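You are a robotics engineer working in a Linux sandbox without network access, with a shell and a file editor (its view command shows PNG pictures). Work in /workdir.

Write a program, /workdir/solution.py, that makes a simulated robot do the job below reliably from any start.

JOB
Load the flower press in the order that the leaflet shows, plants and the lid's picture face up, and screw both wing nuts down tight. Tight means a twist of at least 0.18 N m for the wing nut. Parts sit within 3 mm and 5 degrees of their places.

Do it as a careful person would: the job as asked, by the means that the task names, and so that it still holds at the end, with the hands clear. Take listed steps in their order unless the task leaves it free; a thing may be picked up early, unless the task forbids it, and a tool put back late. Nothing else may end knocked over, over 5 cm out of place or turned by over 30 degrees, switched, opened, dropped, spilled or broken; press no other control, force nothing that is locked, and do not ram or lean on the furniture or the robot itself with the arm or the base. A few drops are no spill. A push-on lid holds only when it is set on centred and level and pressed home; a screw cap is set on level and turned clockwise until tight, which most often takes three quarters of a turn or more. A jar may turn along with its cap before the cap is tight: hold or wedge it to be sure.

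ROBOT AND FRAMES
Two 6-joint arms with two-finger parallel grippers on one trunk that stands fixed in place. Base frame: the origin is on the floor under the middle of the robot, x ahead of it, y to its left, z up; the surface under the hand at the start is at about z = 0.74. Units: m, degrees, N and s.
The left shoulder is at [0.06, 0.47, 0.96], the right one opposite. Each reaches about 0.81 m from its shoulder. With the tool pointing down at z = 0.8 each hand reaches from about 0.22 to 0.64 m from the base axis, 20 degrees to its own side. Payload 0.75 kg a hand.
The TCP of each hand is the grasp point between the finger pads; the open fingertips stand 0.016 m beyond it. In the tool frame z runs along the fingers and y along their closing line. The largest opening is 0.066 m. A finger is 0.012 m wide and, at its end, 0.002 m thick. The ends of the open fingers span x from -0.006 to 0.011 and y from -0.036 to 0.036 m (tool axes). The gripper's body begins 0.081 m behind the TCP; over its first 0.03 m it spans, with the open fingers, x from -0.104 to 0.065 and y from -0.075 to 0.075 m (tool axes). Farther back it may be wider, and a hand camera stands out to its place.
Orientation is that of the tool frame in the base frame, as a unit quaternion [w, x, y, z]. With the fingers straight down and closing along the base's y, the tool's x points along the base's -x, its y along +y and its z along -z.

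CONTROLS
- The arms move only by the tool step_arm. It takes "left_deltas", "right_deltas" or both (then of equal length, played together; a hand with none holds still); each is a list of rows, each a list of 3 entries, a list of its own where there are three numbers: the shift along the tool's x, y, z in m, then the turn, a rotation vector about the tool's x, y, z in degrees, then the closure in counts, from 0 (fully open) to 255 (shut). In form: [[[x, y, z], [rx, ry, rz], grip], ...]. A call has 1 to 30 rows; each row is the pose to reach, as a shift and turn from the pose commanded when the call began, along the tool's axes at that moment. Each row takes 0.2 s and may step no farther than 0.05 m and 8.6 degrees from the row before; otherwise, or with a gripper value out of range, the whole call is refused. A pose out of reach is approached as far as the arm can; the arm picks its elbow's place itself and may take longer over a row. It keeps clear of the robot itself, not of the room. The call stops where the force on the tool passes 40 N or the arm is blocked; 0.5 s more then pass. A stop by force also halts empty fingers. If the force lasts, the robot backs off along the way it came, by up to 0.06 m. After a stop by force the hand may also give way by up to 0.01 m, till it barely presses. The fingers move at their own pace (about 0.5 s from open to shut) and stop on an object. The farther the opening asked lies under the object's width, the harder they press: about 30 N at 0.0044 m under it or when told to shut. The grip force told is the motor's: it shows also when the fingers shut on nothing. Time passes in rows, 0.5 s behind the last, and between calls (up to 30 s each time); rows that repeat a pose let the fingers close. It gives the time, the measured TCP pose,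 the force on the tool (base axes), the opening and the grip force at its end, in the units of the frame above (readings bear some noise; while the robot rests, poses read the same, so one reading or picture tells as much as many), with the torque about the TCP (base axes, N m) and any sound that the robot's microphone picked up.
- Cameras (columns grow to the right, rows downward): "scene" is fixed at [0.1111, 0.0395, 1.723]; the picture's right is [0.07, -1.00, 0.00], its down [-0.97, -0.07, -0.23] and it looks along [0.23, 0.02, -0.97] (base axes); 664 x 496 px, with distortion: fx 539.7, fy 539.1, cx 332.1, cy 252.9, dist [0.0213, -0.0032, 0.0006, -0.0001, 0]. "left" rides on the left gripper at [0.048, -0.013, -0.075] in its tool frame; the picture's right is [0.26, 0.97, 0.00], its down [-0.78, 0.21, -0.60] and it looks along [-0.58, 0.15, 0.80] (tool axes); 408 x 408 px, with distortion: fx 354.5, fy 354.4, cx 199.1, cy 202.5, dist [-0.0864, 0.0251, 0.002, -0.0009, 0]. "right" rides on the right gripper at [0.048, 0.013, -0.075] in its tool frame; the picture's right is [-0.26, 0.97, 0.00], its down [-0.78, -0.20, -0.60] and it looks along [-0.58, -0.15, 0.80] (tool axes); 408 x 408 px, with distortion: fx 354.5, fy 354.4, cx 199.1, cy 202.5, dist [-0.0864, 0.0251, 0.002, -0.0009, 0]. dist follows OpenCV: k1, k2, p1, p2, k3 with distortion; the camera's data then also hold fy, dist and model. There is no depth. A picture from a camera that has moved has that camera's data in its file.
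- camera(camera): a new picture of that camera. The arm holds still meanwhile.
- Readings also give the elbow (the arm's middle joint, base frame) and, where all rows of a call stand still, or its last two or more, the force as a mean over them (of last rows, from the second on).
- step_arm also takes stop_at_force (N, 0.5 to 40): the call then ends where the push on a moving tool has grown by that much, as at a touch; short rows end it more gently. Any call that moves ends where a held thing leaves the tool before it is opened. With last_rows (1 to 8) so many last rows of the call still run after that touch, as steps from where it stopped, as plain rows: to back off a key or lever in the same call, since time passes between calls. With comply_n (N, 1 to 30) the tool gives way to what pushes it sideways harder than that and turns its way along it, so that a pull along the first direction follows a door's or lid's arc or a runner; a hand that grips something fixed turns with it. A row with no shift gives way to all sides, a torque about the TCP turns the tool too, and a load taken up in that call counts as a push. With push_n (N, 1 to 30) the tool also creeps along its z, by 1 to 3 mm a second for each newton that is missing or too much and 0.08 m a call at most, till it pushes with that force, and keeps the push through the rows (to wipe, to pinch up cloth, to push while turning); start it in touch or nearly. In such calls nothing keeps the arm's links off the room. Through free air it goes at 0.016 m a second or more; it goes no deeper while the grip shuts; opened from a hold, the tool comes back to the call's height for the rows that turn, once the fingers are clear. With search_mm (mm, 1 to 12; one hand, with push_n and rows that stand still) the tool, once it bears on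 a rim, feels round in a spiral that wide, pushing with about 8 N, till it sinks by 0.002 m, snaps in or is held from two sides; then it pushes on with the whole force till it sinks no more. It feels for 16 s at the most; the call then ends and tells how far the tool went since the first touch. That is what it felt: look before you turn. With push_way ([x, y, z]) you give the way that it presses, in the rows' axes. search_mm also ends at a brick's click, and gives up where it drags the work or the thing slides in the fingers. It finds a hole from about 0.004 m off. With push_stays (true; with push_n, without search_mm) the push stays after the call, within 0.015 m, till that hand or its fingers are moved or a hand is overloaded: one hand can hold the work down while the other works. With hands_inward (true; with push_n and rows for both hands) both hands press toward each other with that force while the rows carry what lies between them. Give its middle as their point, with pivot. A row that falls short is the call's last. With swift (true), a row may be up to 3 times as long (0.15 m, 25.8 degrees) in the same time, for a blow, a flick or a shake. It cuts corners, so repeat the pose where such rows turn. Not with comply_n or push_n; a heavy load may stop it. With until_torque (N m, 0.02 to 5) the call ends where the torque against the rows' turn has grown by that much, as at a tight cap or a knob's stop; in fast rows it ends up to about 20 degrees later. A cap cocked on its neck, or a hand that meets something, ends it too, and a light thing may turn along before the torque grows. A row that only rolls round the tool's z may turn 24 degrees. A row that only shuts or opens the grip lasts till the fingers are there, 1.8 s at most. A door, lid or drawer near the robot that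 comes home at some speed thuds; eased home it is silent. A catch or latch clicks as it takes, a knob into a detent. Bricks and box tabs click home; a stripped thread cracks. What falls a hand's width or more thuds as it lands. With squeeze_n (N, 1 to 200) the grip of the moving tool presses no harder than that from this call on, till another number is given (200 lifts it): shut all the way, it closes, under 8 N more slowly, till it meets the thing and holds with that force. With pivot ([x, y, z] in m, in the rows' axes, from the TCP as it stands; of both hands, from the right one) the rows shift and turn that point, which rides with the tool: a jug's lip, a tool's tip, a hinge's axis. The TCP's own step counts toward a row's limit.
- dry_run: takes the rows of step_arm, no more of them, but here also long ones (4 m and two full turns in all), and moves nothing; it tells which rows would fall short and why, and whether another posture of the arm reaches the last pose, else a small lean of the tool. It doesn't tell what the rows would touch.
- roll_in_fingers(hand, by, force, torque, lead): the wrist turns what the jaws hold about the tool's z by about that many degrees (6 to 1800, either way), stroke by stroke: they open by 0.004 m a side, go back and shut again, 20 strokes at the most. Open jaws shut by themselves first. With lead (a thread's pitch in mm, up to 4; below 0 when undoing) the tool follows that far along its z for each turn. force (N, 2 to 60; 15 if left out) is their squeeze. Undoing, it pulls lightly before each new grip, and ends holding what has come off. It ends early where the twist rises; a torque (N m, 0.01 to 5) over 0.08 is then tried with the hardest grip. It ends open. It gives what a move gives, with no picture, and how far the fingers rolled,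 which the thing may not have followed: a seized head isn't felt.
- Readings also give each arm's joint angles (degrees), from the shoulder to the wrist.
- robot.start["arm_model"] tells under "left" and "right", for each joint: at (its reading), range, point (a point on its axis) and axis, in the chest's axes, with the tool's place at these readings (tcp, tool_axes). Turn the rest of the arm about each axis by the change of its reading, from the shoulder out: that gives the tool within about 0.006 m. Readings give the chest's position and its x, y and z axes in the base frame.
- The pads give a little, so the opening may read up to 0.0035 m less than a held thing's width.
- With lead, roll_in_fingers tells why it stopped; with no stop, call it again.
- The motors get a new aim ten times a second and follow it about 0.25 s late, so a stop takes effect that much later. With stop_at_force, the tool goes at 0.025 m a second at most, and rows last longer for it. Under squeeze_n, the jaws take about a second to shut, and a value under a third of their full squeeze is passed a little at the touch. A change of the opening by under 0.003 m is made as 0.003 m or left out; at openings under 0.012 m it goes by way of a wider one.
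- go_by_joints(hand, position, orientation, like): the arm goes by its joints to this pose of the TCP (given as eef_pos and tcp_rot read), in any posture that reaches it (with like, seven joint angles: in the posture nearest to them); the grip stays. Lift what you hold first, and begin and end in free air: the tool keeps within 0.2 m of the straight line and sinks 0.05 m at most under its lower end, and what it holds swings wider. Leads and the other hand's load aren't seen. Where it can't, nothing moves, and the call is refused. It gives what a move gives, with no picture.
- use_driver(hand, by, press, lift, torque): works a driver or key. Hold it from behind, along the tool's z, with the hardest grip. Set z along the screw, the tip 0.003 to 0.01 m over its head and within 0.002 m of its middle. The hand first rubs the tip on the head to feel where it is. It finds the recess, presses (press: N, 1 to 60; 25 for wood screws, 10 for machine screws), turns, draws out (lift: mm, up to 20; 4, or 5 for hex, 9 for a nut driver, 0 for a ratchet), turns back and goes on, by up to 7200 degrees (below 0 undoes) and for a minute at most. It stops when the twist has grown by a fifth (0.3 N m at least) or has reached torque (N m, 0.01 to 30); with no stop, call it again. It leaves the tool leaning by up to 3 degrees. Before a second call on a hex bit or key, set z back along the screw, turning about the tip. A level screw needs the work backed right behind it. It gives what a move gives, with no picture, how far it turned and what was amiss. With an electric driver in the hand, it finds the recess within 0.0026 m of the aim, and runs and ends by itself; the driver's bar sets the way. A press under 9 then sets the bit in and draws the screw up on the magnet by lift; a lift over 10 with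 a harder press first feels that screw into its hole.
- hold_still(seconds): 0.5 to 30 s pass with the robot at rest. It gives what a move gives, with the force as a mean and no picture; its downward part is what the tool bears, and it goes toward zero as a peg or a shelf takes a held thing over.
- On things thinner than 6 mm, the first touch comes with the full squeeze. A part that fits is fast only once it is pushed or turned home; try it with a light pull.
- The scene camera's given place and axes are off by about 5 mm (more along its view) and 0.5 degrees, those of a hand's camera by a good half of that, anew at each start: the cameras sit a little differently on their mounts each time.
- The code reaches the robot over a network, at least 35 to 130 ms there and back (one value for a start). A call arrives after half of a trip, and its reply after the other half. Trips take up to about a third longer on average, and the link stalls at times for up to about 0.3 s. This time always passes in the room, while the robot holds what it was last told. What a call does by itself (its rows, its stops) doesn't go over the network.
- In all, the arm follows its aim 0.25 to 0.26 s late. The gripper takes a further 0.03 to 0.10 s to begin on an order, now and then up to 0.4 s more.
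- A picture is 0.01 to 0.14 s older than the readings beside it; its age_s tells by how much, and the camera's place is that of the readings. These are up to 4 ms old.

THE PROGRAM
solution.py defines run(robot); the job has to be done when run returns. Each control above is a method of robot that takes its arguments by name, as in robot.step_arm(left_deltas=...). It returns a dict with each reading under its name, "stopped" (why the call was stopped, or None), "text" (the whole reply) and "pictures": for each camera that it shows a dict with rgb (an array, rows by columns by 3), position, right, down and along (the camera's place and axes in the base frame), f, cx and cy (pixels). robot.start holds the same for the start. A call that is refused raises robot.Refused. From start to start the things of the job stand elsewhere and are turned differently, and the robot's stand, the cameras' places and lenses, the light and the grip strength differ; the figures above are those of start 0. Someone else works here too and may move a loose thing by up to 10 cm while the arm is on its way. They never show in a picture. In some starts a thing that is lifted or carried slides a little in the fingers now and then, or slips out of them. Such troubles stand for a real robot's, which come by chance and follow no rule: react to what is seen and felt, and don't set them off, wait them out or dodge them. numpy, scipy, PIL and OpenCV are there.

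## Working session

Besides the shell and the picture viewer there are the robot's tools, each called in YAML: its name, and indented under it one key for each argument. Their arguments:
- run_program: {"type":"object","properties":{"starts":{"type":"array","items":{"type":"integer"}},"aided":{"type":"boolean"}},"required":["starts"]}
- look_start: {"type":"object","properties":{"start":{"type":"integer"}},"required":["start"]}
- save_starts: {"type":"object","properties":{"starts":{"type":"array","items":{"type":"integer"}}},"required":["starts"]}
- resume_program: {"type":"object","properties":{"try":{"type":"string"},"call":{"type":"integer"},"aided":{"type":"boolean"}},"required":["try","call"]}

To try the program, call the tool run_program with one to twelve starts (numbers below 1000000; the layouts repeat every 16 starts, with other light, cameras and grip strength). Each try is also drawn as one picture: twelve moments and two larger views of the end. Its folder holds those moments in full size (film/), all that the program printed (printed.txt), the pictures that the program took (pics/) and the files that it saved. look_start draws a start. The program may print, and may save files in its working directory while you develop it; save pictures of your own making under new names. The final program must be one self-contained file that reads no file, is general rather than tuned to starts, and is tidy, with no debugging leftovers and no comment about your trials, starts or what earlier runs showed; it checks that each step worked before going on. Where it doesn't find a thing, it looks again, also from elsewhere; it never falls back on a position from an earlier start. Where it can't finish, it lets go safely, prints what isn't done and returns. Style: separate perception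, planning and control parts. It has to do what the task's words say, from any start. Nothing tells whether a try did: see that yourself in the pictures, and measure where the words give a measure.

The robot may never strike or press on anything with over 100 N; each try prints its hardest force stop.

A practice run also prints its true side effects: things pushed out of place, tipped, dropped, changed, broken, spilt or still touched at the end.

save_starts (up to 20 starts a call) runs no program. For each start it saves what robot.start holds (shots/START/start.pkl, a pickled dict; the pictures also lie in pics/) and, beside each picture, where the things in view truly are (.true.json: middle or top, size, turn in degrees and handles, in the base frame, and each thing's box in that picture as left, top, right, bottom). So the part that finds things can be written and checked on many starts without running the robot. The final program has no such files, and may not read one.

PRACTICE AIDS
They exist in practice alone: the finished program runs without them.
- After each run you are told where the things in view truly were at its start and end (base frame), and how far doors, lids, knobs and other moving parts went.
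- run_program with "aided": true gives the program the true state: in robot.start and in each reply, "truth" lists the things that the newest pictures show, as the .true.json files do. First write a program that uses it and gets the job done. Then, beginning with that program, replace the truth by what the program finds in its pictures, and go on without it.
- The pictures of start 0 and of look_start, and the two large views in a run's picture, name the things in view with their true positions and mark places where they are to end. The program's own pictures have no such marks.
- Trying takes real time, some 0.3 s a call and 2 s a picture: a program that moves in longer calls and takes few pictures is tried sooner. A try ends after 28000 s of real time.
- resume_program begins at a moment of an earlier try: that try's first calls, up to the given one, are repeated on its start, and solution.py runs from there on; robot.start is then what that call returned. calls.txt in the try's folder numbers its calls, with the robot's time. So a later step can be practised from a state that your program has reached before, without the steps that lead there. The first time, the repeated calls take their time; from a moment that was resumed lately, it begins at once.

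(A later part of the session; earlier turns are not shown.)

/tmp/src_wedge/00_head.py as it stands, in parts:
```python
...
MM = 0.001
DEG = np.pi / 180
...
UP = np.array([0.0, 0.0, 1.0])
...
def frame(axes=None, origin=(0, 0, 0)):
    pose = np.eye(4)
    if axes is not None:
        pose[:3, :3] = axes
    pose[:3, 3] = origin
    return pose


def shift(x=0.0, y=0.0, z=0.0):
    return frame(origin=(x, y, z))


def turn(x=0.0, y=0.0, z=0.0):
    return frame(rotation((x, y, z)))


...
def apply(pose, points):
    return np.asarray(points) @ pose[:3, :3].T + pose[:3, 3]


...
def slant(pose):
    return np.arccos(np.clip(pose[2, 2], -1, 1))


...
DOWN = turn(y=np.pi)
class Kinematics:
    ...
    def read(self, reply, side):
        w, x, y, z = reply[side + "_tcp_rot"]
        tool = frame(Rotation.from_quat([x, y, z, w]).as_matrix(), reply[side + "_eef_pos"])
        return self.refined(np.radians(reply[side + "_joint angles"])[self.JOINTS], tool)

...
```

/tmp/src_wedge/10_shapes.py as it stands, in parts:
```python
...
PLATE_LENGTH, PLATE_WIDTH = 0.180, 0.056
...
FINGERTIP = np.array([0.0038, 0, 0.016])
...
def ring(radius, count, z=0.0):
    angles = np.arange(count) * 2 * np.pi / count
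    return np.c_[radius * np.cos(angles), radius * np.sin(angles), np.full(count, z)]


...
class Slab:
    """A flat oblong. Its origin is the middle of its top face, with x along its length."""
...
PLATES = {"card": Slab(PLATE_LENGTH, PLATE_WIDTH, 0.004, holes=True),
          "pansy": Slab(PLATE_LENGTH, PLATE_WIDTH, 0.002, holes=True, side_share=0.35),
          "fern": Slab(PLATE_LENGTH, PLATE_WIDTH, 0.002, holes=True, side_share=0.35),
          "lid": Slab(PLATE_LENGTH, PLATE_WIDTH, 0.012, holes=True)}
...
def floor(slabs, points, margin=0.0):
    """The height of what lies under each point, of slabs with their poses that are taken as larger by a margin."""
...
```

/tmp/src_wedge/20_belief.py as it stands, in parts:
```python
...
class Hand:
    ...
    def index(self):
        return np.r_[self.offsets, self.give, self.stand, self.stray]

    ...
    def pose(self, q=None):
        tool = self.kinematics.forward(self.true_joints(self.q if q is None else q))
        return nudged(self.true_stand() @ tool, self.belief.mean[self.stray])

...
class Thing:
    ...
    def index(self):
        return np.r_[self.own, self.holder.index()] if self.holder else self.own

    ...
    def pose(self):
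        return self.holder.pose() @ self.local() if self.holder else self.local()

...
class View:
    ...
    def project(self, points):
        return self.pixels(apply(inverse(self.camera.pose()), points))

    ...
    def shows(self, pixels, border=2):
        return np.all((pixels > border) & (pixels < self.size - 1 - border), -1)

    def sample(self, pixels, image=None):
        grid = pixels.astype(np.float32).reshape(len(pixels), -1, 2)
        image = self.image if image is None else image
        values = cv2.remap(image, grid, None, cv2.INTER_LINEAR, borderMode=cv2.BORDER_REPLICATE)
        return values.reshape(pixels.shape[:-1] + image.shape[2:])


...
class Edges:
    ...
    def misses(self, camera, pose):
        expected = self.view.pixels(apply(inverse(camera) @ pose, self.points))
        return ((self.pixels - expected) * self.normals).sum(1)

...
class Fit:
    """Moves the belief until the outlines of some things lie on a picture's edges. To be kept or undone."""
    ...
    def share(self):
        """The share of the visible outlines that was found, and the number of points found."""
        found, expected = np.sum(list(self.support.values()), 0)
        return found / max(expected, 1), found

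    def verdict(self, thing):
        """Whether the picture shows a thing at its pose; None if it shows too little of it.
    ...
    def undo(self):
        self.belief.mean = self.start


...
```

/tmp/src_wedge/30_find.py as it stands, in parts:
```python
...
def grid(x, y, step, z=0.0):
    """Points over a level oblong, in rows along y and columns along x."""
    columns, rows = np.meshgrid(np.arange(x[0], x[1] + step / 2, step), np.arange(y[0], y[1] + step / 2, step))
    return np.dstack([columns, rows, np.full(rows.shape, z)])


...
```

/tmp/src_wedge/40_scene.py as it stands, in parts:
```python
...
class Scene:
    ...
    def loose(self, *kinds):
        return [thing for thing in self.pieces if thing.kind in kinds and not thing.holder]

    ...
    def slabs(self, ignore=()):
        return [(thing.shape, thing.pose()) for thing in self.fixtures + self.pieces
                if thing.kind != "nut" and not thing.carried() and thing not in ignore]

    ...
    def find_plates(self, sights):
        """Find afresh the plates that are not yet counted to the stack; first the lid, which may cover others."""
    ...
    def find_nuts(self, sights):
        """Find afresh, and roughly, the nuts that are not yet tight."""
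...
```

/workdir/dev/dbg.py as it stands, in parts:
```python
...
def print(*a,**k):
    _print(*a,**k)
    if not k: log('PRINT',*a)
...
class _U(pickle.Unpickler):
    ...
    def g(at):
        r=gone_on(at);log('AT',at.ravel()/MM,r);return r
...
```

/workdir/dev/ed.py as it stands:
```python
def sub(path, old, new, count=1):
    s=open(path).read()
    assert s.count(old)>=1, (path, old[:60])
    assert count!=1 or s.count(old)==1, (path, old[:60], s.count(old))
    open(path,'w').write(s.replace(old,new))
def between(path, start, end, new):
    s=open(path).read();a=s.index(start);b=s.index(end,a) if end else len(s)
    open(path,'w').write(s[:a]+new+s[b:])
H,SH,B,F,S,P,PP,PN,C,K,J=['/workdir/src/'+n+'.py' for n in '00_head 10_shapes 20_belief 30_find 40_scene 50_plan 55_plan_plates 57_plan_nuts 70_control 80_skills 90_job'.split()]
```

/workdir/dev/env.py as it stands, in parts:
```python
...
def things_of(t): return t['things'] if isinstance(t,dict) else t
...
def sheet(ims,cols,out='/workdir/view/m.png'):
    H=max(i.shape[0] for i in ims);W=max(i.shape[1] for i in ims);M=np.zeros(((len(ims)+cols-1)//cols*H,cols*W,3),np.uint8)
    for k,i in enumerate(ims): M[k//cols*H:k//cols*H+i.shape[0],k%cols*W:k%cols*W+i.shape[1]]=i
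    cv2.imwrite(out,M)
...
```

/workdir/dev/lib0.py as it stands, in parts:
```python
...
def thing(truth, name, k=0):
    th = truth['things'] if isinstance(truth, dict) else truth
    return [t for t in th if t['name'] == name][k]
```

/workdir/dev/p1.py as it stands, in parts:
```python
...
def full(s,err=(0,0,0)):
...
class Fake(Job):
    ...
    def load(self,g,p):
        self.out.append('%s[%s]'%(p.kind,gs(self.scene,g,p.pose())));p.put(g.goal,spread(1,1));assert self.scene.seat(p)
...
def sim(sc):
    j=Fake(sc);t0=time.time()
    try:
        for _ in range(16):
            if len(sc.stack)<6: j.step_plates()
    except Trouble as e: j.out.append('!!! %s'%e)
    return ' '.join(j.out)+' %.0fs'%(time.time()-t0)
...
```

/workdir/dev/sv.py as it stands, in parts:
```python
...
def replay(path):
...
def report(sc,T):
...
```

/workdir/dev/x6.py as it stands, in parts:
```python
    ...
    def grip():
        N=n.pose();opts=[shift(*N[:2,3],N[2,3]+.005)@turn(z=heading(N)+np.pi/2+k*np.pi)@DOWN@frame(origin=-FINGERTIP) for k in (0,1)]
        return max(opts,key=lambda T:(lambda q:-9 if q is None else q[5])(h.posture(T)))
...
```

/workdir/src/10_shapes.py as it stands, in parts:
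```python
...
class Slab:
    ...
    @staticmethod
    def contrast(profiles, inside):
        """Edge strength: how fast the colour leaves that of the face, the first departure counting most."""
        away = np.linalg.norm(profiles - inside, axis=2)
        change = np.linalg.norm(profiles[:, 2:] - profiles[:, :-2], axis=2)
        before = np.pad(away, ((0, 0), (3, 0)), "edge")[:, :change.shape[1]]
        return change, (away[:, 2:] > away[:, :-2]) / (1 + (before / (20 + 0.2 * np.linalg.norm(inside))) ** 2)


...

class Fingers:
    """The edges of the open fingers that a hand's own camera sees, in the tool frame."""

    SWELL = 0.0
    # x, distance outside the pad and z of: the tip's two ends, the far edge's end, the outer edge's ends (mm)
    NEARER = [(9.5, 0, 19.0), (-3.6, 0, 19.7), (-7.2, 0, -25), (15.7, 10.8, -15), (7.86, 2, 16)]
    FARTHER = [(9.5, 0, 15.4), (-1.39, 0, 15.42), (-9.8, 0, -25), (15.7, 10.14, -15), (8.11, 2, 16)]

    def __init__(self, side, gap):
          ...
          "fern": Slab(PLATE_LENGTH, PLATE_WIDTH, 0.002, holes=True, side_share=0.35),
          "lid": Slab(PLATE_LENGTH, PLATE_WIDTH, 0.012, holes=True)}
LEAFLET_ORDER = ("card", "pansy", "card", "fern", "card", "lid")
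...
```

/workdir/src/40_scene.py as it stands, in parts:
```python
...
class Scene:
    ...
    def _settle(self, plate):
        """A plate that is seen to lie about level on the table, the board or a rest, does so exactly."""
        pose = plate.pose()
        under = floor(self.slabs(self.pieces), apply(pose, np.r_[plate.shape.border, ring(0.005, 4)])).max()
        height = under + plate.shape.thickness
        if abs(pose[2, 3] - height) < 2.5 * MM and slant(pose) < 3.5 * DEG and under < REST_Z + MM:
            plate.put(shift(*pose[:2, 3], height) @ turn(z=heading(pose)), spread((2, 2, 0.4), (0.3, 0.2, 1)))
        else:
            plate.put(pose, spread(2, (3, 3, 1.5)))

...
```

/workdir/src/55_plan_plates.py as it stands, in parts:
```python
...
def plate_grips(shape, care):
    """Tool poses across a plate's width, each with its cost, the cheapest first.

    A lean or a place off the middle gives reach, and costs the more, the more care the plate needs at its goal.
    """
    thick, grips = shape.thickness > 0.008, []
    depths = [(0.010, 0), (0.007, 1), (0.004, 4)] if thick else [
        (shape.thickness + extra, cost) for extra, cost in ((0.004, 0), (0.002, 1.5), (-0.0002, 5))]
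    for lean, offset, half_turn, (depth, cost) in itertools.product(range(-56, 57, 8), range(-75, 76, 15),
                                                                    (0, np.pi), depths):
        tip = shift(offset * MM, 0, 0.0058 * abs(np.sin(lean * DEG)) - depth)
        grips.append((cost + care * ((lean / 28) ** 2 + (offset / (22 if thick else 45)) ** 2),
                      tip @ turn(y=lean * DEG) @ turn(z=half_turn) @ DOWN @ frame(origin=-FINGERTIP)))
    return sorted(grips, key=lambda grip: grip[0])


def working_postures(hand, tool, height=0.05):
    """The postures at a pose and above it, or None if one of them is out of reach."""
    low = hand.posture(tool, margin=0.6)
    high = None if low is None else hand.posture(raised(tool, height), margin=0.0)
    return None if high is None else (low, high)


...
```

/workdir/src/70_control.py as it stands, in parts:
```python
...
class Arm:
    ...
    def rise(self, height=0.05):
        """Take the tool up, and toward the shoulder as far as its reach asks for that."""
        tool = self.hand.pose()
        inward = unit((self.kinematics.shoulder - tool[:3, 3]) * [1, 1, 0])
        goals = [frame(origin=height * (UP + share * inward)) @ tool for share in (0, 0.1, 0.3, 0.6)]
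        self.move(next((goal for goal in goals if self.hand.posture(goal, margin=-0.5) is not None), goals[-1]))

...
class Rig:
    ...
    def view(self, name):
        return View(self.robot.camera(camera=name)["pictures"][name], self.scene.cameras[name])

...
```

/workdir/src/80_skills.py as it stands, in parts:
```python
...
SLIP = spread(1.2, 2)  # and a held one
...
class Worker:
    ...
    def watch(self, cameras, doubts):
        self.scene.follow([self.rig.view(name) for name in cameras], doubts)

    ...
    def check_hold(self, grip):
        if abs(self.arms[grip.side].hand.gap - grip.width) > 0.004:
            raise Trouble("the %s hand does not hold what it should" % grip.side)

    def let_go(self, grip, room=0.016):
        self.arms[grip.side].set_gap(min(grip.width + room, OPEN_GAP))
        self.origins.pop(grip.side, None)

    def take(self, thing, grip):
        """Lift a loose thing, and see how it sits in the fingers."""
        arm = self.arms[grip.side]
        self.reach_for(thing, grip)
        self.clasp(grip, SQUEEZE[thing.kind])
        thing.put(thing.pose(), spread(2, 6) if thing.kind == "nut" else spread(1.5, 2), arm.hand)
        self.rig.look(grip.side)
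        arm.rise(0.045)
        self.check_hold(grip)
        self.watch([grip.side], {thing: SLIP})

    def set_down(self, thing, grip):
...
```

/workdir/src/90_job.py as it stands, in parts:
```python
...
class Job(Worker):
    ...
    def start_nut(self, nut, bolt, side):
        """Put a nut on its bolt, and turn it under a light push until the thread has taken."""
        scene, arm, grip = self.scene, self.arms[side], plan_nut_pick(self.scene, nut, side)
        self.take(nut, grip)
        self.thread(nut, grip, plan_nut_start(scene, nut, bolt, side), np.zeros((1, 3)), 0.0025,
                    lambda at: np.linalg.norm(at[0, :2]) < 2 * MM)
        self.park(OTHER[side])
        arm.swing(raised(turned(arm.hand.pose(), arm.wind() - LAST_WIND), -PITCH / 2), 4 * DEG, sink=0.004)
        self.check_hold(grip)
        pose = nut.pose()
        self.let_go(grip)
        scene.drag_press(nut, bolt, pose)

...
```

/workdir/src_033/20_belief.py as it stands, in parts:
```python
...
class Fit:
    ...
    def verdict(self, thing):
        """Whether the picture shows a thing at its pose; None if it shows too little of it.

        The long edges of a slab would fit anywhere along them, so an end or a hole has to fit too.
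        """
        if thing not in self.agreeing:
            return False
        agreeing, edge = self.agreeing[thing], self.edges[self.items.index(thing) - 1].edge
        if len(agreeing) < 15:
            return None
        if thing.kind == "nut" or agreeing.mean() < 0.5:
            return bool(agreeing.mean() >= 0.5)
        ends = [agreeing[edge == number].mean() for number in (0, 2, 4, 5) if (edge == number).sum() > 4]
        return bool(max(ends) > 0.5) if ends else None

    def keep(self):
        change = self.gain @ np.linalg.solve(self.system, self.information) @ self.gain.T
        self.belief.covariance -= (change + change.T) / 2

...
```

View /workdir/view/m.png

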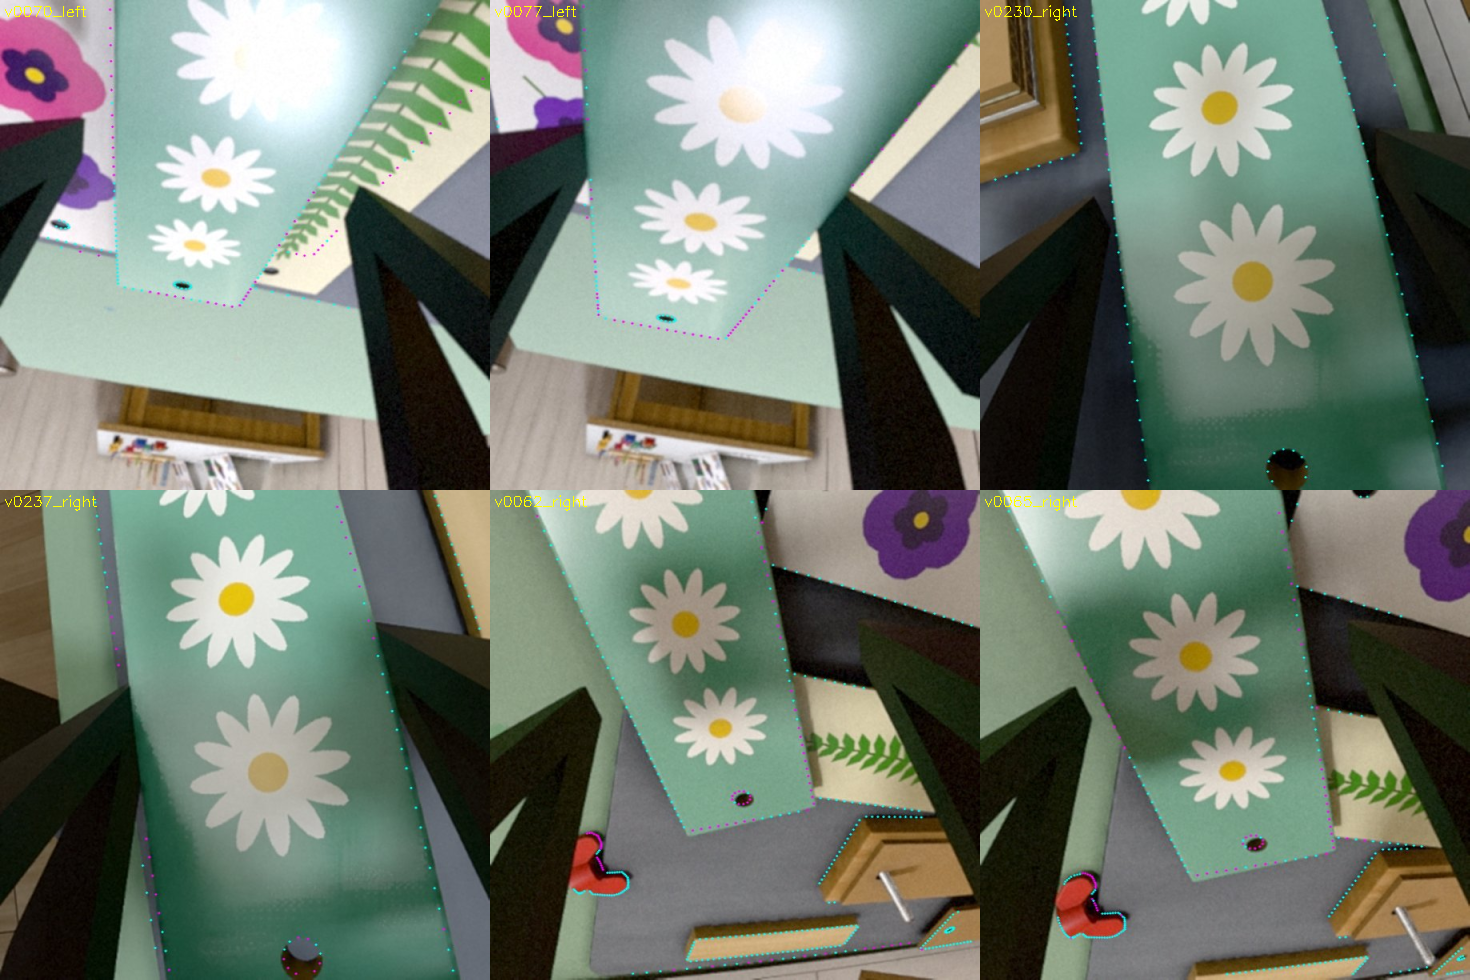

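```bash
cd /workdir && cat dev/sv.py; cat dev/p1.py; ls runs/040_start18/*.pkl runs/040_start20/*.pkl runs/040_start17/*.pkl| xargs -n1 basename | tr '\n' ' '; cat runs/040_start18/pics/0*right.json | head -c 600; head -5 runs/040_start18/calls.txt | cut -c1-200
```

```text
exec(open('/workdir/dev/env.py').read())
KIND.update({'wing nut':'nut','flower press base':'base'})
def replay(path):
    sc,*_=load(path);V=pickle.load(open(path.replace('.pkl','_views.pkl'),'rb'));sights=[];T={}
    for v in V:
        for s,h in sc.hands.items(): h.moved_to(v['q'][s],v['gap'][s])
        view=View(v['pic'],sc.cameras[v['cam']])
        for t in v['truth'] or []: T[(t['name'],tuple(np.round(t['centre'],2)))]=t
        if not sc.board:
            if sc.find_kit(view): sc.find_resting_plates(sc.sight(view))
            continue
        if sc.register(view) or not sc.vague(view.camera): sights.append(sc.sight(view))
    return sc,sights,list(T.values())
def report(sc,T):
    b=[t for t in T if t['name']=='flower press board'];off=np.r_[np.array(b[0]['centre'][:2])-sc.board.pose()[:2,3],0] if b else 0;out=[];used=[]
    for p in [sc.base]+[p for p in sc.pieces if p not in sc.stack]:
        c=apply(p.pose(),NUT.middle if p.kind=='nut' else (0,0,.011) if p.kind=='base' else (0,0,-p.shape.thickness/2))+off
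        C=[t for t in T if KIND.get(t['name'])==p.kind]
        if not C: out.append(p.kind+'?');continue
        t=min(C,key=lambda t:np.linalg.norm(t['centre']-c));e=(c-t['centre'])/MM;y=wrapped(heading(p.pose())-t['yaw']*DEG,np.pi)/DEG
        bad=np.abs(e).max()>(5 if p.kind=='nut' else 2.6) or (p.kind!='nut' and (abs(y)>2 or abs(slant(p.pose())/DEG-t['tilt'])>2.5))
        out.append(('**%s%s y%.0f t%.0f/%d**'%(p.kind,e.round().astype(int),y,slant(p.pose())/DEG,t['tilt'])) if bad else p.kind)
    want=list(LEAFLET_ORDER[len(sc.stack):])
    for p in sc.loose(*PLATES): want.remove(p.kind)
    return 'stack %d '%len(sc.stack)+' '.join(out)+(' MISSING %s'%want if want else '')
_f=Scene._fit_to
def _ft(self,sights,things):
    r=_f(self,sights,things)
    if os.environ.get("V"): print("   ",[t.kind for t in things],(things[0].pose()[:3,3]*1000).round() if things else "","%.2f"%r)
    return r
Scene._fit_to=_ft
if __name__=='__main__':
    for path in sys.argv[1:]:
        t0=time.time();sc,sights,T=replay(path);t1=time.time()
        r=sc.find_press(sights)
        if len(sc.stack)<6: sc.find_plates(sights)
        t2=time.time();sc.find_nuts(sights)
        print(path[-28:-4],r,report(sc,T),'%.0f+%.0f+%.0fs'%(t1-t0,t2-t1,time.time()-t2),flush=True)
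exec(open('/workdir/dev/n1.py').read().split("if __name__")[0])
def true_pose(t,kind,hint=None):
    sh=PLATES[kind];P=shift(*t['centre'])@turn(z=t['yaw']*DEG)
    return P@shift(z=sh.thickness/2)
def full(s,err=(0,0,0)):
    if s in (5,8):
        exec(open('/workdir/dev/sv.py').read().split('_f=Scene')[0],globals());sc,si,T=replay('/workdir/runs/033_start%d/survey0000.pkl'%s);sc.find_plates(si);sc.find_nuts(si)
        for h in sc.hands.values(): h.kinematics.limits[:,1]+=np.array([-2,2])*DEG
        return sc
    sc,T=layout(s)
    for t in T:
        k=KIND.get(t['name'])
        if k in PLATES:
            P=true_pose(t,k)
            if t['tilt']>3:
                P=shift(*t['centre'])@turn(z=t['yaw']*DEG)@TILT.get((s,k),turn(y=-t['tilt']*DEG))@shift(z=PLATES[k].thickness/2)
            sc._add(k,P,spread(1,1))
        if t['name']=='wing nut':
            c=np.array(t['centre']);sc._add('nut',resting_on(np.r_[c[:2],floor(sc.slabs(sc.pieces),c[None])[0]],turn(z=t['yaw']*DEG)@turn(x=t['tilt']*DEG)),spread(1,1))
    for h in sc.hands.values(): sc.belief.mean[h.stand[:3]]=err
    return sc
TILT={}
def gs(sc,g,p):
    h=sc.hands[g.side];e=lambda P:(h.posture(P@g.tool,-1)[2])/DEG
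    return '%s l%.0f x%.0f d%.0f e%.0f/%.0f c%.1f'%(g.side[0],slant(g.tool@DOWN)/DEG,apply(g.tool,FINGERTIP)[0]/MM,-apply(g.tool,FINGERTIP)[2]/MM,e(p),e(g.goal),g.cost)
class Fake(Job):
    def __init__(self,sc): self.scene=sc;self.out=[];self.examined=set()
    def load(self,g,p):
        self.out.append('%s[%s]'%(p.kind,gs(self.scene,g,p.pose())));p.put(g.goal,spread(1,1));assert self.scene.seat(p)
    def take(self,p,g): self.out.append('aside %s[%s]->%s'%(p.kind,gs(self.scene,g,p.pose()) if p.kind!='nut' else '',((inverse(self.scene.kit())@g.goal)[:3,3]/MM).round().astype(int)))
    def set_down(self,p,g): p.put(g.goal,spread(1,1))
    def survey(self,*a):
        sc=self.scene
        if len(sc.loose(*PLATES))+len(sc.stack)<6: sc._add('fern',sc.kit()@REST_PLACES[4]@shift(z=.002),spread(1,1))
        for p in sc.loose('fern','pansy'):
            if slant(p.pose())>.05 and not intruders(sc,p.shape,p.pose()): p.put(shift(*p.pose()[:2,3],.757)@turn(z=heading(p.pose())),spread(1,1))
    def examine(self,n): pass
def sim(sc):
    j=Fake(sc);t0=time.time()
    try:
        for _ in range(16):
            if len(sc.stack)<6: j.step_plates()
    except Trouble as e: j.out.append('!!! %s'%e)
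    return ' '.join(j.out)+' %.0fs'%(time.time()-t0)
if __name__=='__main__':
    for s in map(int,sys.argv[1:]): print(s,sim(full(s)),flush=True)
s0023.pkl s0059.pkl s0094.pkl s0136.pkl s0185.pkl s0222.pkl s0270.pkl s0307.pkl s0316.pkl s0324.pkl s0350.pkl s0359.pkl s0386.pkl s0392.pkl s0425.pkl s0431.pkl s0436.pkl s0613.pkl s0620.pkl s0625.pkl s0677.pkl s0683.pkl s0689.pkl s0753.pkl s0761.pkl s0766.pkl s0874.pkl survey0000.pkl survey0000_views.pkl survey0249.pkl survey0249_views.pkl survey0402.pkl survey0402_views.pkl survey0591.pkl survey0591_views.pkl survey0654.pkl survey0654_views.pkl survey0731.pkl survey0731_views.pkl survey0913.pkl survey0913_views.pkl survey0941.pkl survey0941_views.pkl survey0969.pkl survey0969_views.pkl survey0996.pkl survey0996_views.pkl survey1024.pkl survey1024_views.pkl s0023.pkl s0063.pkl s0100.pkl s0139.pkl s0180.pkl s0217.pkl s0268.pkl s0316.pkl s0364.pkl s0415.pkl s0460.pkl s0505.pkl s0540.pkl s0548.pkl s0556.pkl s0583.pkl s0589.pkl s0637.pkl s0643.pkl s0651.pkl s0697.pkl s0703.pkl s0710.pkl s0730.pkl s0735.pkl s0784.pkl s0790.pkl s0798.pkl s0820.pkl s0826.pkl s0989.pkl s1011.pkl survey0000.pkl survey0000_views.pkl survey0246.pkl survey0246_views.pkl survey0294.pkl survey0294_views.pkl survey0342.pkl survey0342_views.pkl survey0393.pkl survey0393_views.pkl survey0438.pkl survey0438_views.pkl survey0484.pkl survey0484_views.pkl survey0615.pkl survey0615_views.pkl survey0675.pkl survey0675_views.pkl survey0762.pkl survey0762_views.pkl survey1055.pkl survey1055_views.pkl survey1083.pkl survey1083_views.pkl survey1110.pkl survey1110_views.pkl survey1137.pkl survey1137_views.pkl survey1164.pkl survey1164_views.pkl s0023.pkl s0062.pkl s0108.pkl s0156.pkl s0202.pkl s0250.pkl s0295.pkl s0340.pkl s0376.pkl s0411.pkl s0450.pkl s0480.pkl s0507.pkl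 s0534.pkl s0561.pkl s0588.pkl survey0000.pkl survey0000_views.pkl survey0086.pkl survey0086_views.pkl survey0134.pkl survey0134_views.pkl survey0180.pkl survey0180_views.pkl survey0228.pkl survey0228_views.pkl survey0273.pkl survey0273_views.pkl survey0319.pkl survey0319_views.pkl survey0456.pkl survey0456_views.pkl survey0486.pkl survey0486_views.pkl survey0513.pkl survey0513_views.pkl survey0540.pkl survey0540_views.pkl survey0567.pkl survey0567_views.pkl {"position": [0.3058, -0.2117, 1.1269], "right": [0.2548, 0.9668, -0.0171], "down": [0.7853, -0.1967, 0.5871], "along": [0.5642, -0.1631, -0.8093], "f": 354.5, "cx": 199.1, "cy": 202.5, "fy": 354.4, "dist": [-0.0864, 0.0251, 0.002, -0.0009, 0], "model": "radial", "age_s": 0.035}{"position": [0.3215, -0.1901, 1.1237], "right": [0.9441, -0.1261, 0.3045], "down": [-0.033, -0.9554, -0.2934], "along": [0.3278, 0.2669, -0.9062], "f": 354.5, "cx": 199.1, "cy": 202.5, "fy": 354.4, "dist": [-0.0864, 0.0251, 0.002, -0.0009, 0], "model": "radial", "age_s": 0.04}{"position": [0.2989, -0.0884, 1.0391], "ri1 5.6 s step_arm
2 7.2 s step_arm
3 11.8 s step_arm
4 11.9 s camera
5 14.9 s camera
```

```bash
cd /workdir && export OMP_NUM_THREADS=1; cat > dev/l1.py <<'E'
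exec(open('/workdir/dev/sv.py').read().split('_f=Scene')[0])
ims=[]
for path in ['runs/040_start18/survey0000.pkl','runs/040_start17/survey0000.pkl','runs/040_start20/survey0000.pkl','runs/040_start20/survey0319.pkl']:
    sc,si,T=replay(path);sc.find_plates(si);lid=sc.loose('lid')[0]
    si=sorted(si,key=lambda s:np.linalg.norm(apply(s.to_camera,lid.pose()[:3,3])))
    for s in si[:3]:
        f=Fit(s.view,[lid],list,(3,2,1.5));g=grid((-.095,.095),(-.032,.032),.00025);px=s.view.project(apply(lid.pose(),g));im=s.view.sample(px)*s.view.shows(px)[...,None];f.undo()
        y=(np.minimum(im[...,0],im[...,1])-im[...,2])/(im[...,0]+im[...,1]+25);out=[]
        for x in (-.042,0,.042):
            m=np.hypot(g[...,0]-x,g[...,1])<.008;w=(y[m]>(y[m].max()+np.median(y[m]))/2)
            out.append('%s r%.2f y%.2f'%(g[m][w].mean(0)[:2]/MM,np.sqrt(w.sum()/np.pi)*.25,y[m].max()))
        print(path[5:16],f.share(),*out);ims.append(im[...,::-1].astype(np.uint8))
sheet(ims,2)
E
python3 dev/l1.py
```

```text
040_start18 (np.float64(1.0), np.int64(95)) [-39.78   0.35] r3.47 y0.39 [-0.11  0.39] r3.55 y0.39 [39.51  0.44] r3.57 y0.39
040_start18 (np.float64(0.7112676056338029), np.int64(101)) [-39.52   0.27] r3.37 y0.33 [0.08 0.32] r3.29 y0.30 [39.8  0.4] r3.26 y0.27
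040_start18 (np.float64(1.0), np.int64(56)) [-39.78   0.52] r3.34 y0.36 [nan nan] r0.00 y0.00 [nan nan] r0.00 y0.00
040_start17 (np.float64(1.0), np.int64(76)) [-39.8    0.42] r3.46 y0.38 [-0.16  0.23] r3.58 y0.38 [nan nan] r0.00 y0.00
040_start17 (np.float64(0.9295774647887324), np.int64(132)) [-39.53   0.36] r3.44 y0.34 [0.16 0.26] r3.45 y0.32 [39.75  0.35] r3.35 y0.31
040_start17 (np.float64(1.0), np.int64(54)) [-39.67   0.78] r3.29 y0.34 [nan nan] r0.00 y0.00 [nan nan] r0.00 y0.00
040_start20 (np.float64(0.06521739130434782), np.int64(3)) [-39.29   0.57] r2.53 y0.07 [-1.95  1.59] r0.86 y0.22 [nan nan] r0.00 y0.00
040_start20 (np.float64(1.0), np.int64(67)) [-39.28   0.14] r3.40 y0.36 [nan nan] r0.00 y0.00 [nan nan] r0.00 y0.00
040_start20 (np.float64(0.898989898989899), np.int64(89)) [-39.35  -0.22] r3.60 y0.20 [ 0.52 -0.12] r3.55 y0.22 [40.51 -0.23] r3.37 y0.25
040_start20 (np.float64(0.5921052631578947), np.int64(45)) [nan nan] r0.00 y0.00 [-0.17  0.15] r3.58 y0.40 [39.47  0.15] r3.53 y0.39
040_start20 (np.float64(0.9724770642201835), np.int64(106)) [-40.18   0.07] r3.13 y0.33 [-0.37  0.09] r3.15 y0.37 [39.37  0.1 ] r3.22 y0.38
040_start20 (np.float64(1.0), np.int64(61)) [nan nan] r0.00 y0.00 [nan nan] r0.00 y0.00 [39.29  0.17] r3.16 y0.34/workdir/dev/l1.py:11: RuntimeWarning: Mean of empty slice.
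  out.append('%s r%.2f y%.2f'%(g[m][w].mean(0)[:2]/MM,np.sqrt(w.sum()/np.pi)*.25,y[m].max()))
numpy/_core/_methods.py:136: RuntimeWarning: invalid value encountered in divide
  ret = um.true_divide(
```

View /workdir/view/m.png

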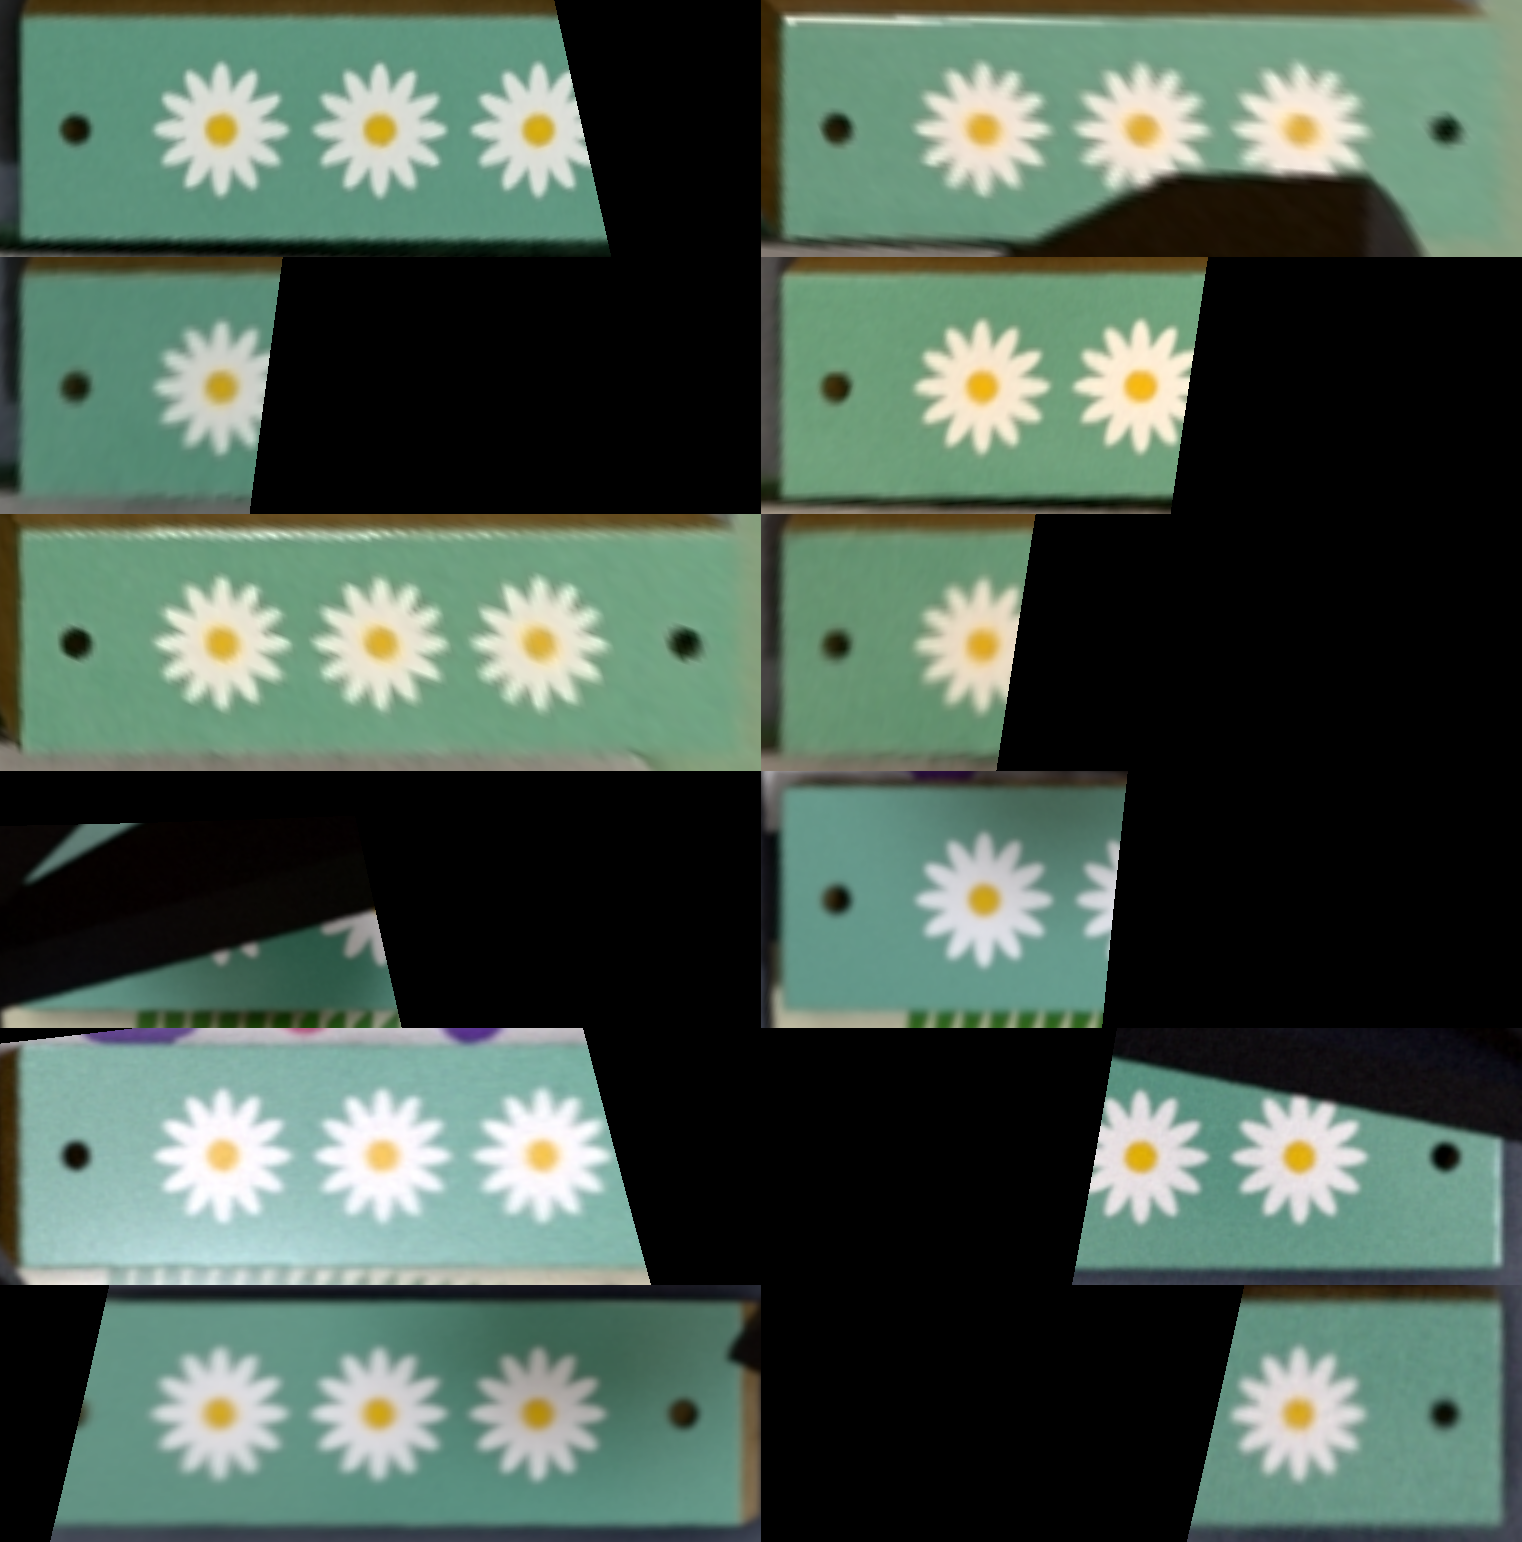

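```bash
cd /workdir && export OMP_NUM_THREADS=1; python3 - <<'E'
exec(open('dev/ed.py').read())
s=open(SH).read().replace('def contrast(profiles, inside):','def contrast(profiles, inside, edge):');open(SH,'w').write(s)
sub(B,'contrast(profiles, inside)','contrast(profiles, inside, self.edge)')
sub(SH,'''class Fingers:''','''class Lid(Slab):
    """A glossy slab. Glare can wipe out its rim, so the yellow middles of its daisies count to its outline."""

    DAISIES = np.vstack([ring(0.0039, 14) + [x, 0, 0] for x in (-0.0396, 0, 0.0396)])

    def outline(self, eye, reach):
        daisies = self.DAISIES, np.tile(np.cross(UP, ring(1, 14)), (3, 1)), np.repeat([6, 7, 8], 14)
        keep = reach * np.linalg.norm(eye - self.DAISIES, axis=1) < 0.005
        return [np.concatenate([rim, more[keep]]) for rim, more in zip(super().outline(eye, reach), daisies)]

    @staticmethod
    def contrast(profiles, inside, edge):
        """Edge strength: as for any slab at the rim, and the fall of yellowness at the daisies."""
        strength, liking = Slab.contrast(profiles, inside, edge)
        daisy, level = edge[:, None] > 5, profiles[..., :2].min(2) - profiles[..., 2]
        yellow = level.max(1, keepdims=True) > 35
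        return np.where(daisy, level[:, :-2] - level[:, 2:], strength), np.where(daisy, yellow, liking)


class Fingers:''')
sub(SH,'"lid": Slab(','"lid": Lid(')
between(B,'''        The long edges of a slab would fit anywhere''','''    def keep(self)''','''        The long edges of a slab would fit anywhere along them, so an end, a hole or a mark has to fit too.
        """
        if thing not in self.agreeing:
            return False
        agreeing, edge = self.agreeing[thing], self.edges[self.items.index(thing) - 1].edge
        if len(agreeing) < 15:
            return None
        if thing.kind == "nut":
            return bool(agreeing.mean() >= 0.5)
        marks = np.array([agreeing[edge == number].mean() for number in set(edge) - {1, 3} if (edge == number).sum() > 4])
        if agreeing.mean() < 0.5 and np.sum(marks > 0.75) < 2:
            return False
        return bool(marks.max() > 0.5) if len(marks) else None

''')
sub(K,'''    def let_go(self''','''    def look_at_load(self, thing, grip):
        """See how a held thing sits in the fingers; where glare hides a plate from the hand, from above."""
        self.check_hold(grip)
        try:
            self.watch([grip.side], {thing: SLIP})
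        except Trouble:
            if thing.kind == "nut":
                raise
            self.watch(["scene"], {thing: SLIP})

    def let_go(self''')
sub(K,'''        arm.rise(0.045)
        self.check_hold(grip)
        self.watch([grip.side], {thing: SLIP})
''','''        arm.rise(0.045)
        self.look_at_load(thing, grip)
''')
sub(K,'''0.04))
        self.check_hold(grip)
        self.watch([grip.side], {thing: SLIP})
''','''0.04))
        self.look_at_load(thing, grip)
''')
E
cat > dev/l2.py <<'E'
exec(open('/workdir/dev/sv.py').read().split('_f=Scene')[0])
ims=[]
for path in ['runs/040_start18/survey0000.pkl','runs/040_start17/survey0000.pkl','runs/040_start20/survey0000.pkl','runs/040_start24/survey0000.pkl','runs/040_start24/survey0071.pkl','runs/040_start20/survey0319.pkl']:
    sc,si,T=replay(path);sc.find_plates(si);sc.find_nuts(si);lid=sc.loose('lid')[0];print(path,report(sc,T),lid.pose()[:3,3]/MM,slant(lid.pose())/DEG,[(np.array(t['centre'])/MM,t['tilt']) for t in T if 'lid' in t['name']])
    for s in si:
        f=Fit(s.view,[lid],lambda:[(None,p) for p in s.screens],(3,2,1.5));e=f.edges[0];m=e.misses(s.view.camera.pose(),lid.pose());d=np.linalg.norm(apply(s.to_camera,lid.pose()[:3,3]))
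        k=(e.edge>5)&e.found
        print('   d%.2f'%d,'dots %d/%d'%(f.agreeing[lid][e.edge>5].sum(),(e.edge>5).sum()),'swell %.2f px %.2f mm'%(m[k].mean(),m[k].mean()*d/s.view.focal[0]/MM) if k.any() else '','rim %d/%d'%(f.agreeing[lid][e.edge<6].sum(),(e.edge<6).sum()),f.verdict(lid));f.undo()
E
python3 dev/l2.py
```

```text
runs/040_start18/survey0000.pkl stack 0 base lid card card card fern pansy nut nut [582.83 -65.34 767.  ] 0.0 [(array([590., -60., 761.]), 0)]
   d1.41 dots 42/42 swell -0.19 px -0.39 mm rim 118/118 True
   d0.59 dots 42/42 swell -0.11 px -0.18 mm rim 134/135 True
   d0.48 dots 42/42 swell -0.22 px -0.30 mm rim 130/142 True
   d0.39 dots 42/42 swell -0.31 px -0.33 mm rim 91/108 True
   d0.46 dots 42/42 swell -0.50 px -0.66 mm rim 139/142 True
   d0.40 dots 14/14 swell -0.48 px -0.53 mm rim 56/56 True
   d0.31 dots 42/42 swell -0.46 px -0.41 mm rim 96/96 True
runs/040_start17/survey0000.pkl stack 0 base lid card card card fern pansy nut nut [587.42  25.66 767.  ] 0.0 [(array([590.,  40., 761.]), 0)]
   d1.35 dots 42/42 swell -0.22 px -0.44 mm rim 118/118 True
   d0.58 dots 42/42 swell -0.13 px -0.21 mm rim 136/142 True
   d0.47 dots 42/42 swell -0.20 px -0.27 mm rim 136/142 True
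   d0.39 dots 42/42 swell -0.22 px -0.24 mm rim 131/142 True
   d0.48 dots 42/42 swell -0.37 px -0.50 mm rim 141/142 True
   d0.40 dots 14/14 swell -0.42 px -0.47 mm rim 54/54 True
   d0.28 dots 27/28 swell -0.53 px -0.42 mm rim 76/76 True
runs/040_start20/survey0000.pkl stack 0 base lid card card card pansy nut nut MISSING ['fern'] [431.51 -70.4  767.  ] 0.0 [(array([429., -68., 763.]), 0)]
   d1.33 dots 42/42 swell -0.23 px -0.45 mm rim 124/130 True
   d0.52 dots 28/28 swell -0.30 px -0.44 mm rim 79/87 True
   d0.38 dots 14/42 swell -0.49 px -0.52 mm rim 110/137 True
   d0.32 dots 41/42 swell -0.33 px -0.29 mm rim 88/96 True
   d0.37 dots 21/42 swell -0.88 px -0.92 mm rim 125/142 True
   d0.29 dots 8/14 swell -0.73 px -0.59 mm rim 67/67 True
   d0.24 dots 0/0  rim 18/21 None
runs/040_start24/survey0000.pkl stack 0 base lid card card card fern pansy nut nut [ 373.69 -100.83  761.68] 9.05652223399222 [(array([ 372., -108.,  756.]), 9)]
   d1.02 dots 14/42 swell -0.09 px -0.17 mm rim 142/142 True
   d0.60 dots 0/0  rim 43/43 True
   d0.47 dots 42/42 swell -0.07 px -0.09 mm rim 138/142 True
   d0.53 dots 42/42 swell 0.11 px 0.16 mm rim 132/142 True
   d0.35 dots 42/42 swell -0.44 px -0.42 mm rim 142/142 True
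   d0.31 dots 0/0  rim 0/0 None
   d0.34 dots 0/0  rim 5/5 None
runs/040_start24/survey0071.pkl stack 1 base **lid[ 3 -1  0] y1 t9/9** card card fern pansy nut nut [ 373.92 -100.87  761.72] 8.916640924235296 [(array([ 372., -108.,  756.]), 9)]
   d1.02 dots 18/42 swell -0.34 px -0.60 mm rim 142/142 True
   d0.59 dots 42/42 swell -0.02 px -0.03 mm rim 130/142 True
   d0.49 dots 42/42 swell -0.01 px -0.01 mm rim 137/142 True
   d0.56 dots 32/42 swell 0.37 px 0.58 mm rim 112/142 True
   d0.42 dots 42/42 swell -0.31 px -0.36 mm rim 123/142 True
   d0.30 dots 0/0  rim 0/0 None
   d0.34 dots 0/0  rim 16/18 True
runs/040_start20/survey0319.pkl stack 1 base lid card card fern pansy nut nut [470.65 170.95 767.  ] 0.0 [(array([469., 173., 761.]), 0)]
   d1.38 dots 42/42 swell -0.20 px -0.42 mm rim 118/118 True
   d0.38 dots 39/42 swell -0.57 px -0.61 mm rim 130/142 True
   d0.36 dots 10/14 swell -0.73 px -0.74 mm rim 61/61 True
   d0.24 dots 23/28 swell -0.64 px -0.44 mm rim 43/43 True
   d0.53 dots 42/42 swell -0.28 px -0.42 mm rim 104/104 True
   d0.40 dots 32/42 swell -0.62 px -0.70 mm rim 140/142 True
   d0.32 dots 22/42 swell -0.90 px -0.80 mm rim 102/104 True
```

```bash
cd /workdir && export OMP_NUM_THREADS=1; python3 - <<'E'
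exec(open('dev/ed.py').read())
sub(SH,'ring(0.0039, 14)','ring(0.0035, 14)')
sub(S,'''        under = floor(self.slabs(self.pieces), apply(''','''        no_lower = [thing for thing in self.pieces if thing.pose()[2, 3] >= pose[2, 3]]
        under = floor(self.slabs(no_lower), apply(''')
between(PP,'''    A lean or a place off the middle''','''def working_postures''','''    A lean, a place off the middle or a cant across the plate gives reach, and costs the more, the more care the
    plate needs at its goal. The depth is that of the higher fingertip.
    """
    thick, grips = shape.thickness > 0.008, []
    depths = [(0.010, 0), (0.007, 1), (0.004, 4)] if thick else [
        (shape.thickness + extra, cost) for extra, cost in ((0.004, 0), (0.002, 1.5), (-0.0002, 5))]
    for lean, offset, cant, half_turn, (depth, cost) in itertools.product(
            range(-56, 57, 8), range(-75, 76, 15), (0, -6, 6), (0, np.pi), depths):
        height = 0.0058 * abs(np.sin(lean * DEG)) - PLATE_WIDTH / 2 * abs(np.sin(cant * DEG)) - depth
        tip = shift(offset * MM, 0, height) @ turn(x=cant * DEG) @ turn(y=lean * DEG) @ turn(z=half_turn) @ DOWN
        cost += care * ((lean / 28) ** 2 + (offset / (22 if thick else 45)) ** 2 + 3 * abs(cant))
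        grips.append((cost, tip @ frame(origin=-FINGERTIP)))
    return sorted(grips, key=lambda grip: grip[0])


''')
E
cat > dev/p8.py <<'E'
exec(open('/workdir/dev/p1.py').read().split("if __name__=='__main__':\n    for s in map")[0])
sc,*_=load('runs/040_start20/s0450.pkl')
print([sc.belief.mean[h.stand[:3]]/MM for h in sc.hands.values()],[(p.kind,p.pose()[:3,3]/MM) for p in sc.loose(*PLATES)]);print(sim(sc))
for e in ((0,0,0),(-.012,0,0),(-.02,0,0),(-.026,0,0)): print(e,sim(full(4,e)),flush=True)
import glob
for f in glob.glob('runs/0[34]*/s0*.pkl'):
    pass
E
python3 dev/p8.py; python3 - <<'E'
exec(open('/workdir/dev/env.py').read())
import json
B={}
for s in range(60):
    for f in glob.glob('shots/%d/**/*scene*.true.json'%s,recursive=True)[:1]:
        T=things_of(json.load(open(f)))
        b=[t for t in T if t['name']=='flower press base']
        if b: B.setdefault(s%16,[]).append(np.round(np.array(b[0]['centre'])*1000).astype(int).tolist())
for k in sorted(B): print(k,B[k])
E
```

```text
[array([-5.15, -1.01,  1.02]), array([ 5.06, -4.19,  1.41])] [('lid', array([470.42, 170.78, 767.17])), ('card', array([642.23, 168.29, 758.82]))]
aside card[l l32 x-30 d4 e41/122 c17.9]->[-115 -175    1] card[l l32 x-30 d5 e118/50 c3.7] lid[l l40 x0 d6 e97/49 c4.0] 9s
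(0, 0, 0) card[l l24 x-30 d6 e95/45 c3.3] aside lid[l l24 x15 d8 e51/94 c5.0]->[-115  -87    9] pansy[l l24 x-30 d4 e71/45 c3.3] card[l l24 x-30 d6 e116/45 c3.3] fern[l l32 x-15 d3 e49/49 c3.5] card[l l40 x-45 d4 e40/62 c5.0] lid[l l32 x0 d7 e95/44 c3.5] 15s
(-0.012, 0, 0) card[l l32 x-30 d5 e95/47 c3.8] aside lid[l l24 x15 d8 e46/91 c5.7]->[-115  -87    9] pansy[l l32 x-30 d3 e75/47 c3.8] card[l l32 x-30 d5 e117/49 c3.8] fern[l l32 x-30 d3 e50/47 c3.9] aside card[l l40 x-30 d3 e41/122 c18.2]->[-115 -175    1] card[l l32 x-30 d5 e117/49 c3.8] lid[l l40 x0 d6 e95/47 c4.1] 19s
(-0.02, 0, 0) card[l l32 x-30 d5 e93/44 c4.1] aside lid[l l32 x0 d7 e49/90 c6.2]->[-115  -87    9] pansy[l l32 x-30 d3 e73/42 c4.2] card[l l32 x-30 d5 e116/45 c4.2] fern[l l32 x-30 d3 e47/43 c4.4] aside card[l l32 x-60 d4 e39/122 c19.0]->[-115 -175    1] card[l l32 x-30 d5 e115/45 c4.2] lid[l l40 x15 d6 e95/47 c4.6] 39s
(-0.026, 0, 0) card[l l40 x-30 d4 e116/47 c4.5] aside lid[l l32 x0 d7 e49/64 c6.6]->[-115 -175    9] pansy[l l32 x-45 d3 e76/44 c4.6] card[l l40 x-30 d4 e93/47 c4.5] fern[l l40 x-30 d2 e53/46 c4.8] !!! the card is out of reach 40s
0 [[455, 105, 769], [455, 105, 769], [455, 105, 769], [455, 105, 769]]
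1 [[505, 155, 769], [505, 155, 769], [505, 155, 769], [505, 155, 769]]
2 [[505, 55, 769], [505, 55, 769], [505, 55, 769], [505, 55, 769]]
3 [[455, 105, 769], [455, 105, 769], [455, 105, 769], [455, 105, 769]]
4 [[555, 55, 769], [555, 55, 769], [555, 55, 769], [555, 55, 769]]
5 [[455, 155, 769], [455, 155, 769], [455, 155, 769], [455, 155, 769]]
6 [[505, 205, 769], [505, 205, 769], [505, 205, 769], [505, 205, 769]]
7 [[505, 105, 769], [505, 105, 769], [505, 105, 769], [505, 105, 769]]
8 [[501, 112, 769], [501, 112, 769], [501, 112, 769], [501, 112, 769]]
9 [[505, 55, 769], [505, 55, 769], [505, 55, 769], [505, 55, 769]]
10 [[455, 105, 769], [455, 105, 769], [455, 105, 769], [455, 105, 769]]
11 [[505, 55, 769], [505, 55, 769], [505, 55, 769], [505, 55, 769]]
12 [[500, 74, 769], [500, 74, 769], [500, 74, 769]]
13 [[505, 55, 769], [505, 55, 769], [505, 55, 769]]
14 [[455, 205, 769], [455, 205, 769], [455, 205, 769]]
15 [[555, 205, 769], [555, 205, 769], [555, 205, 769]]
```

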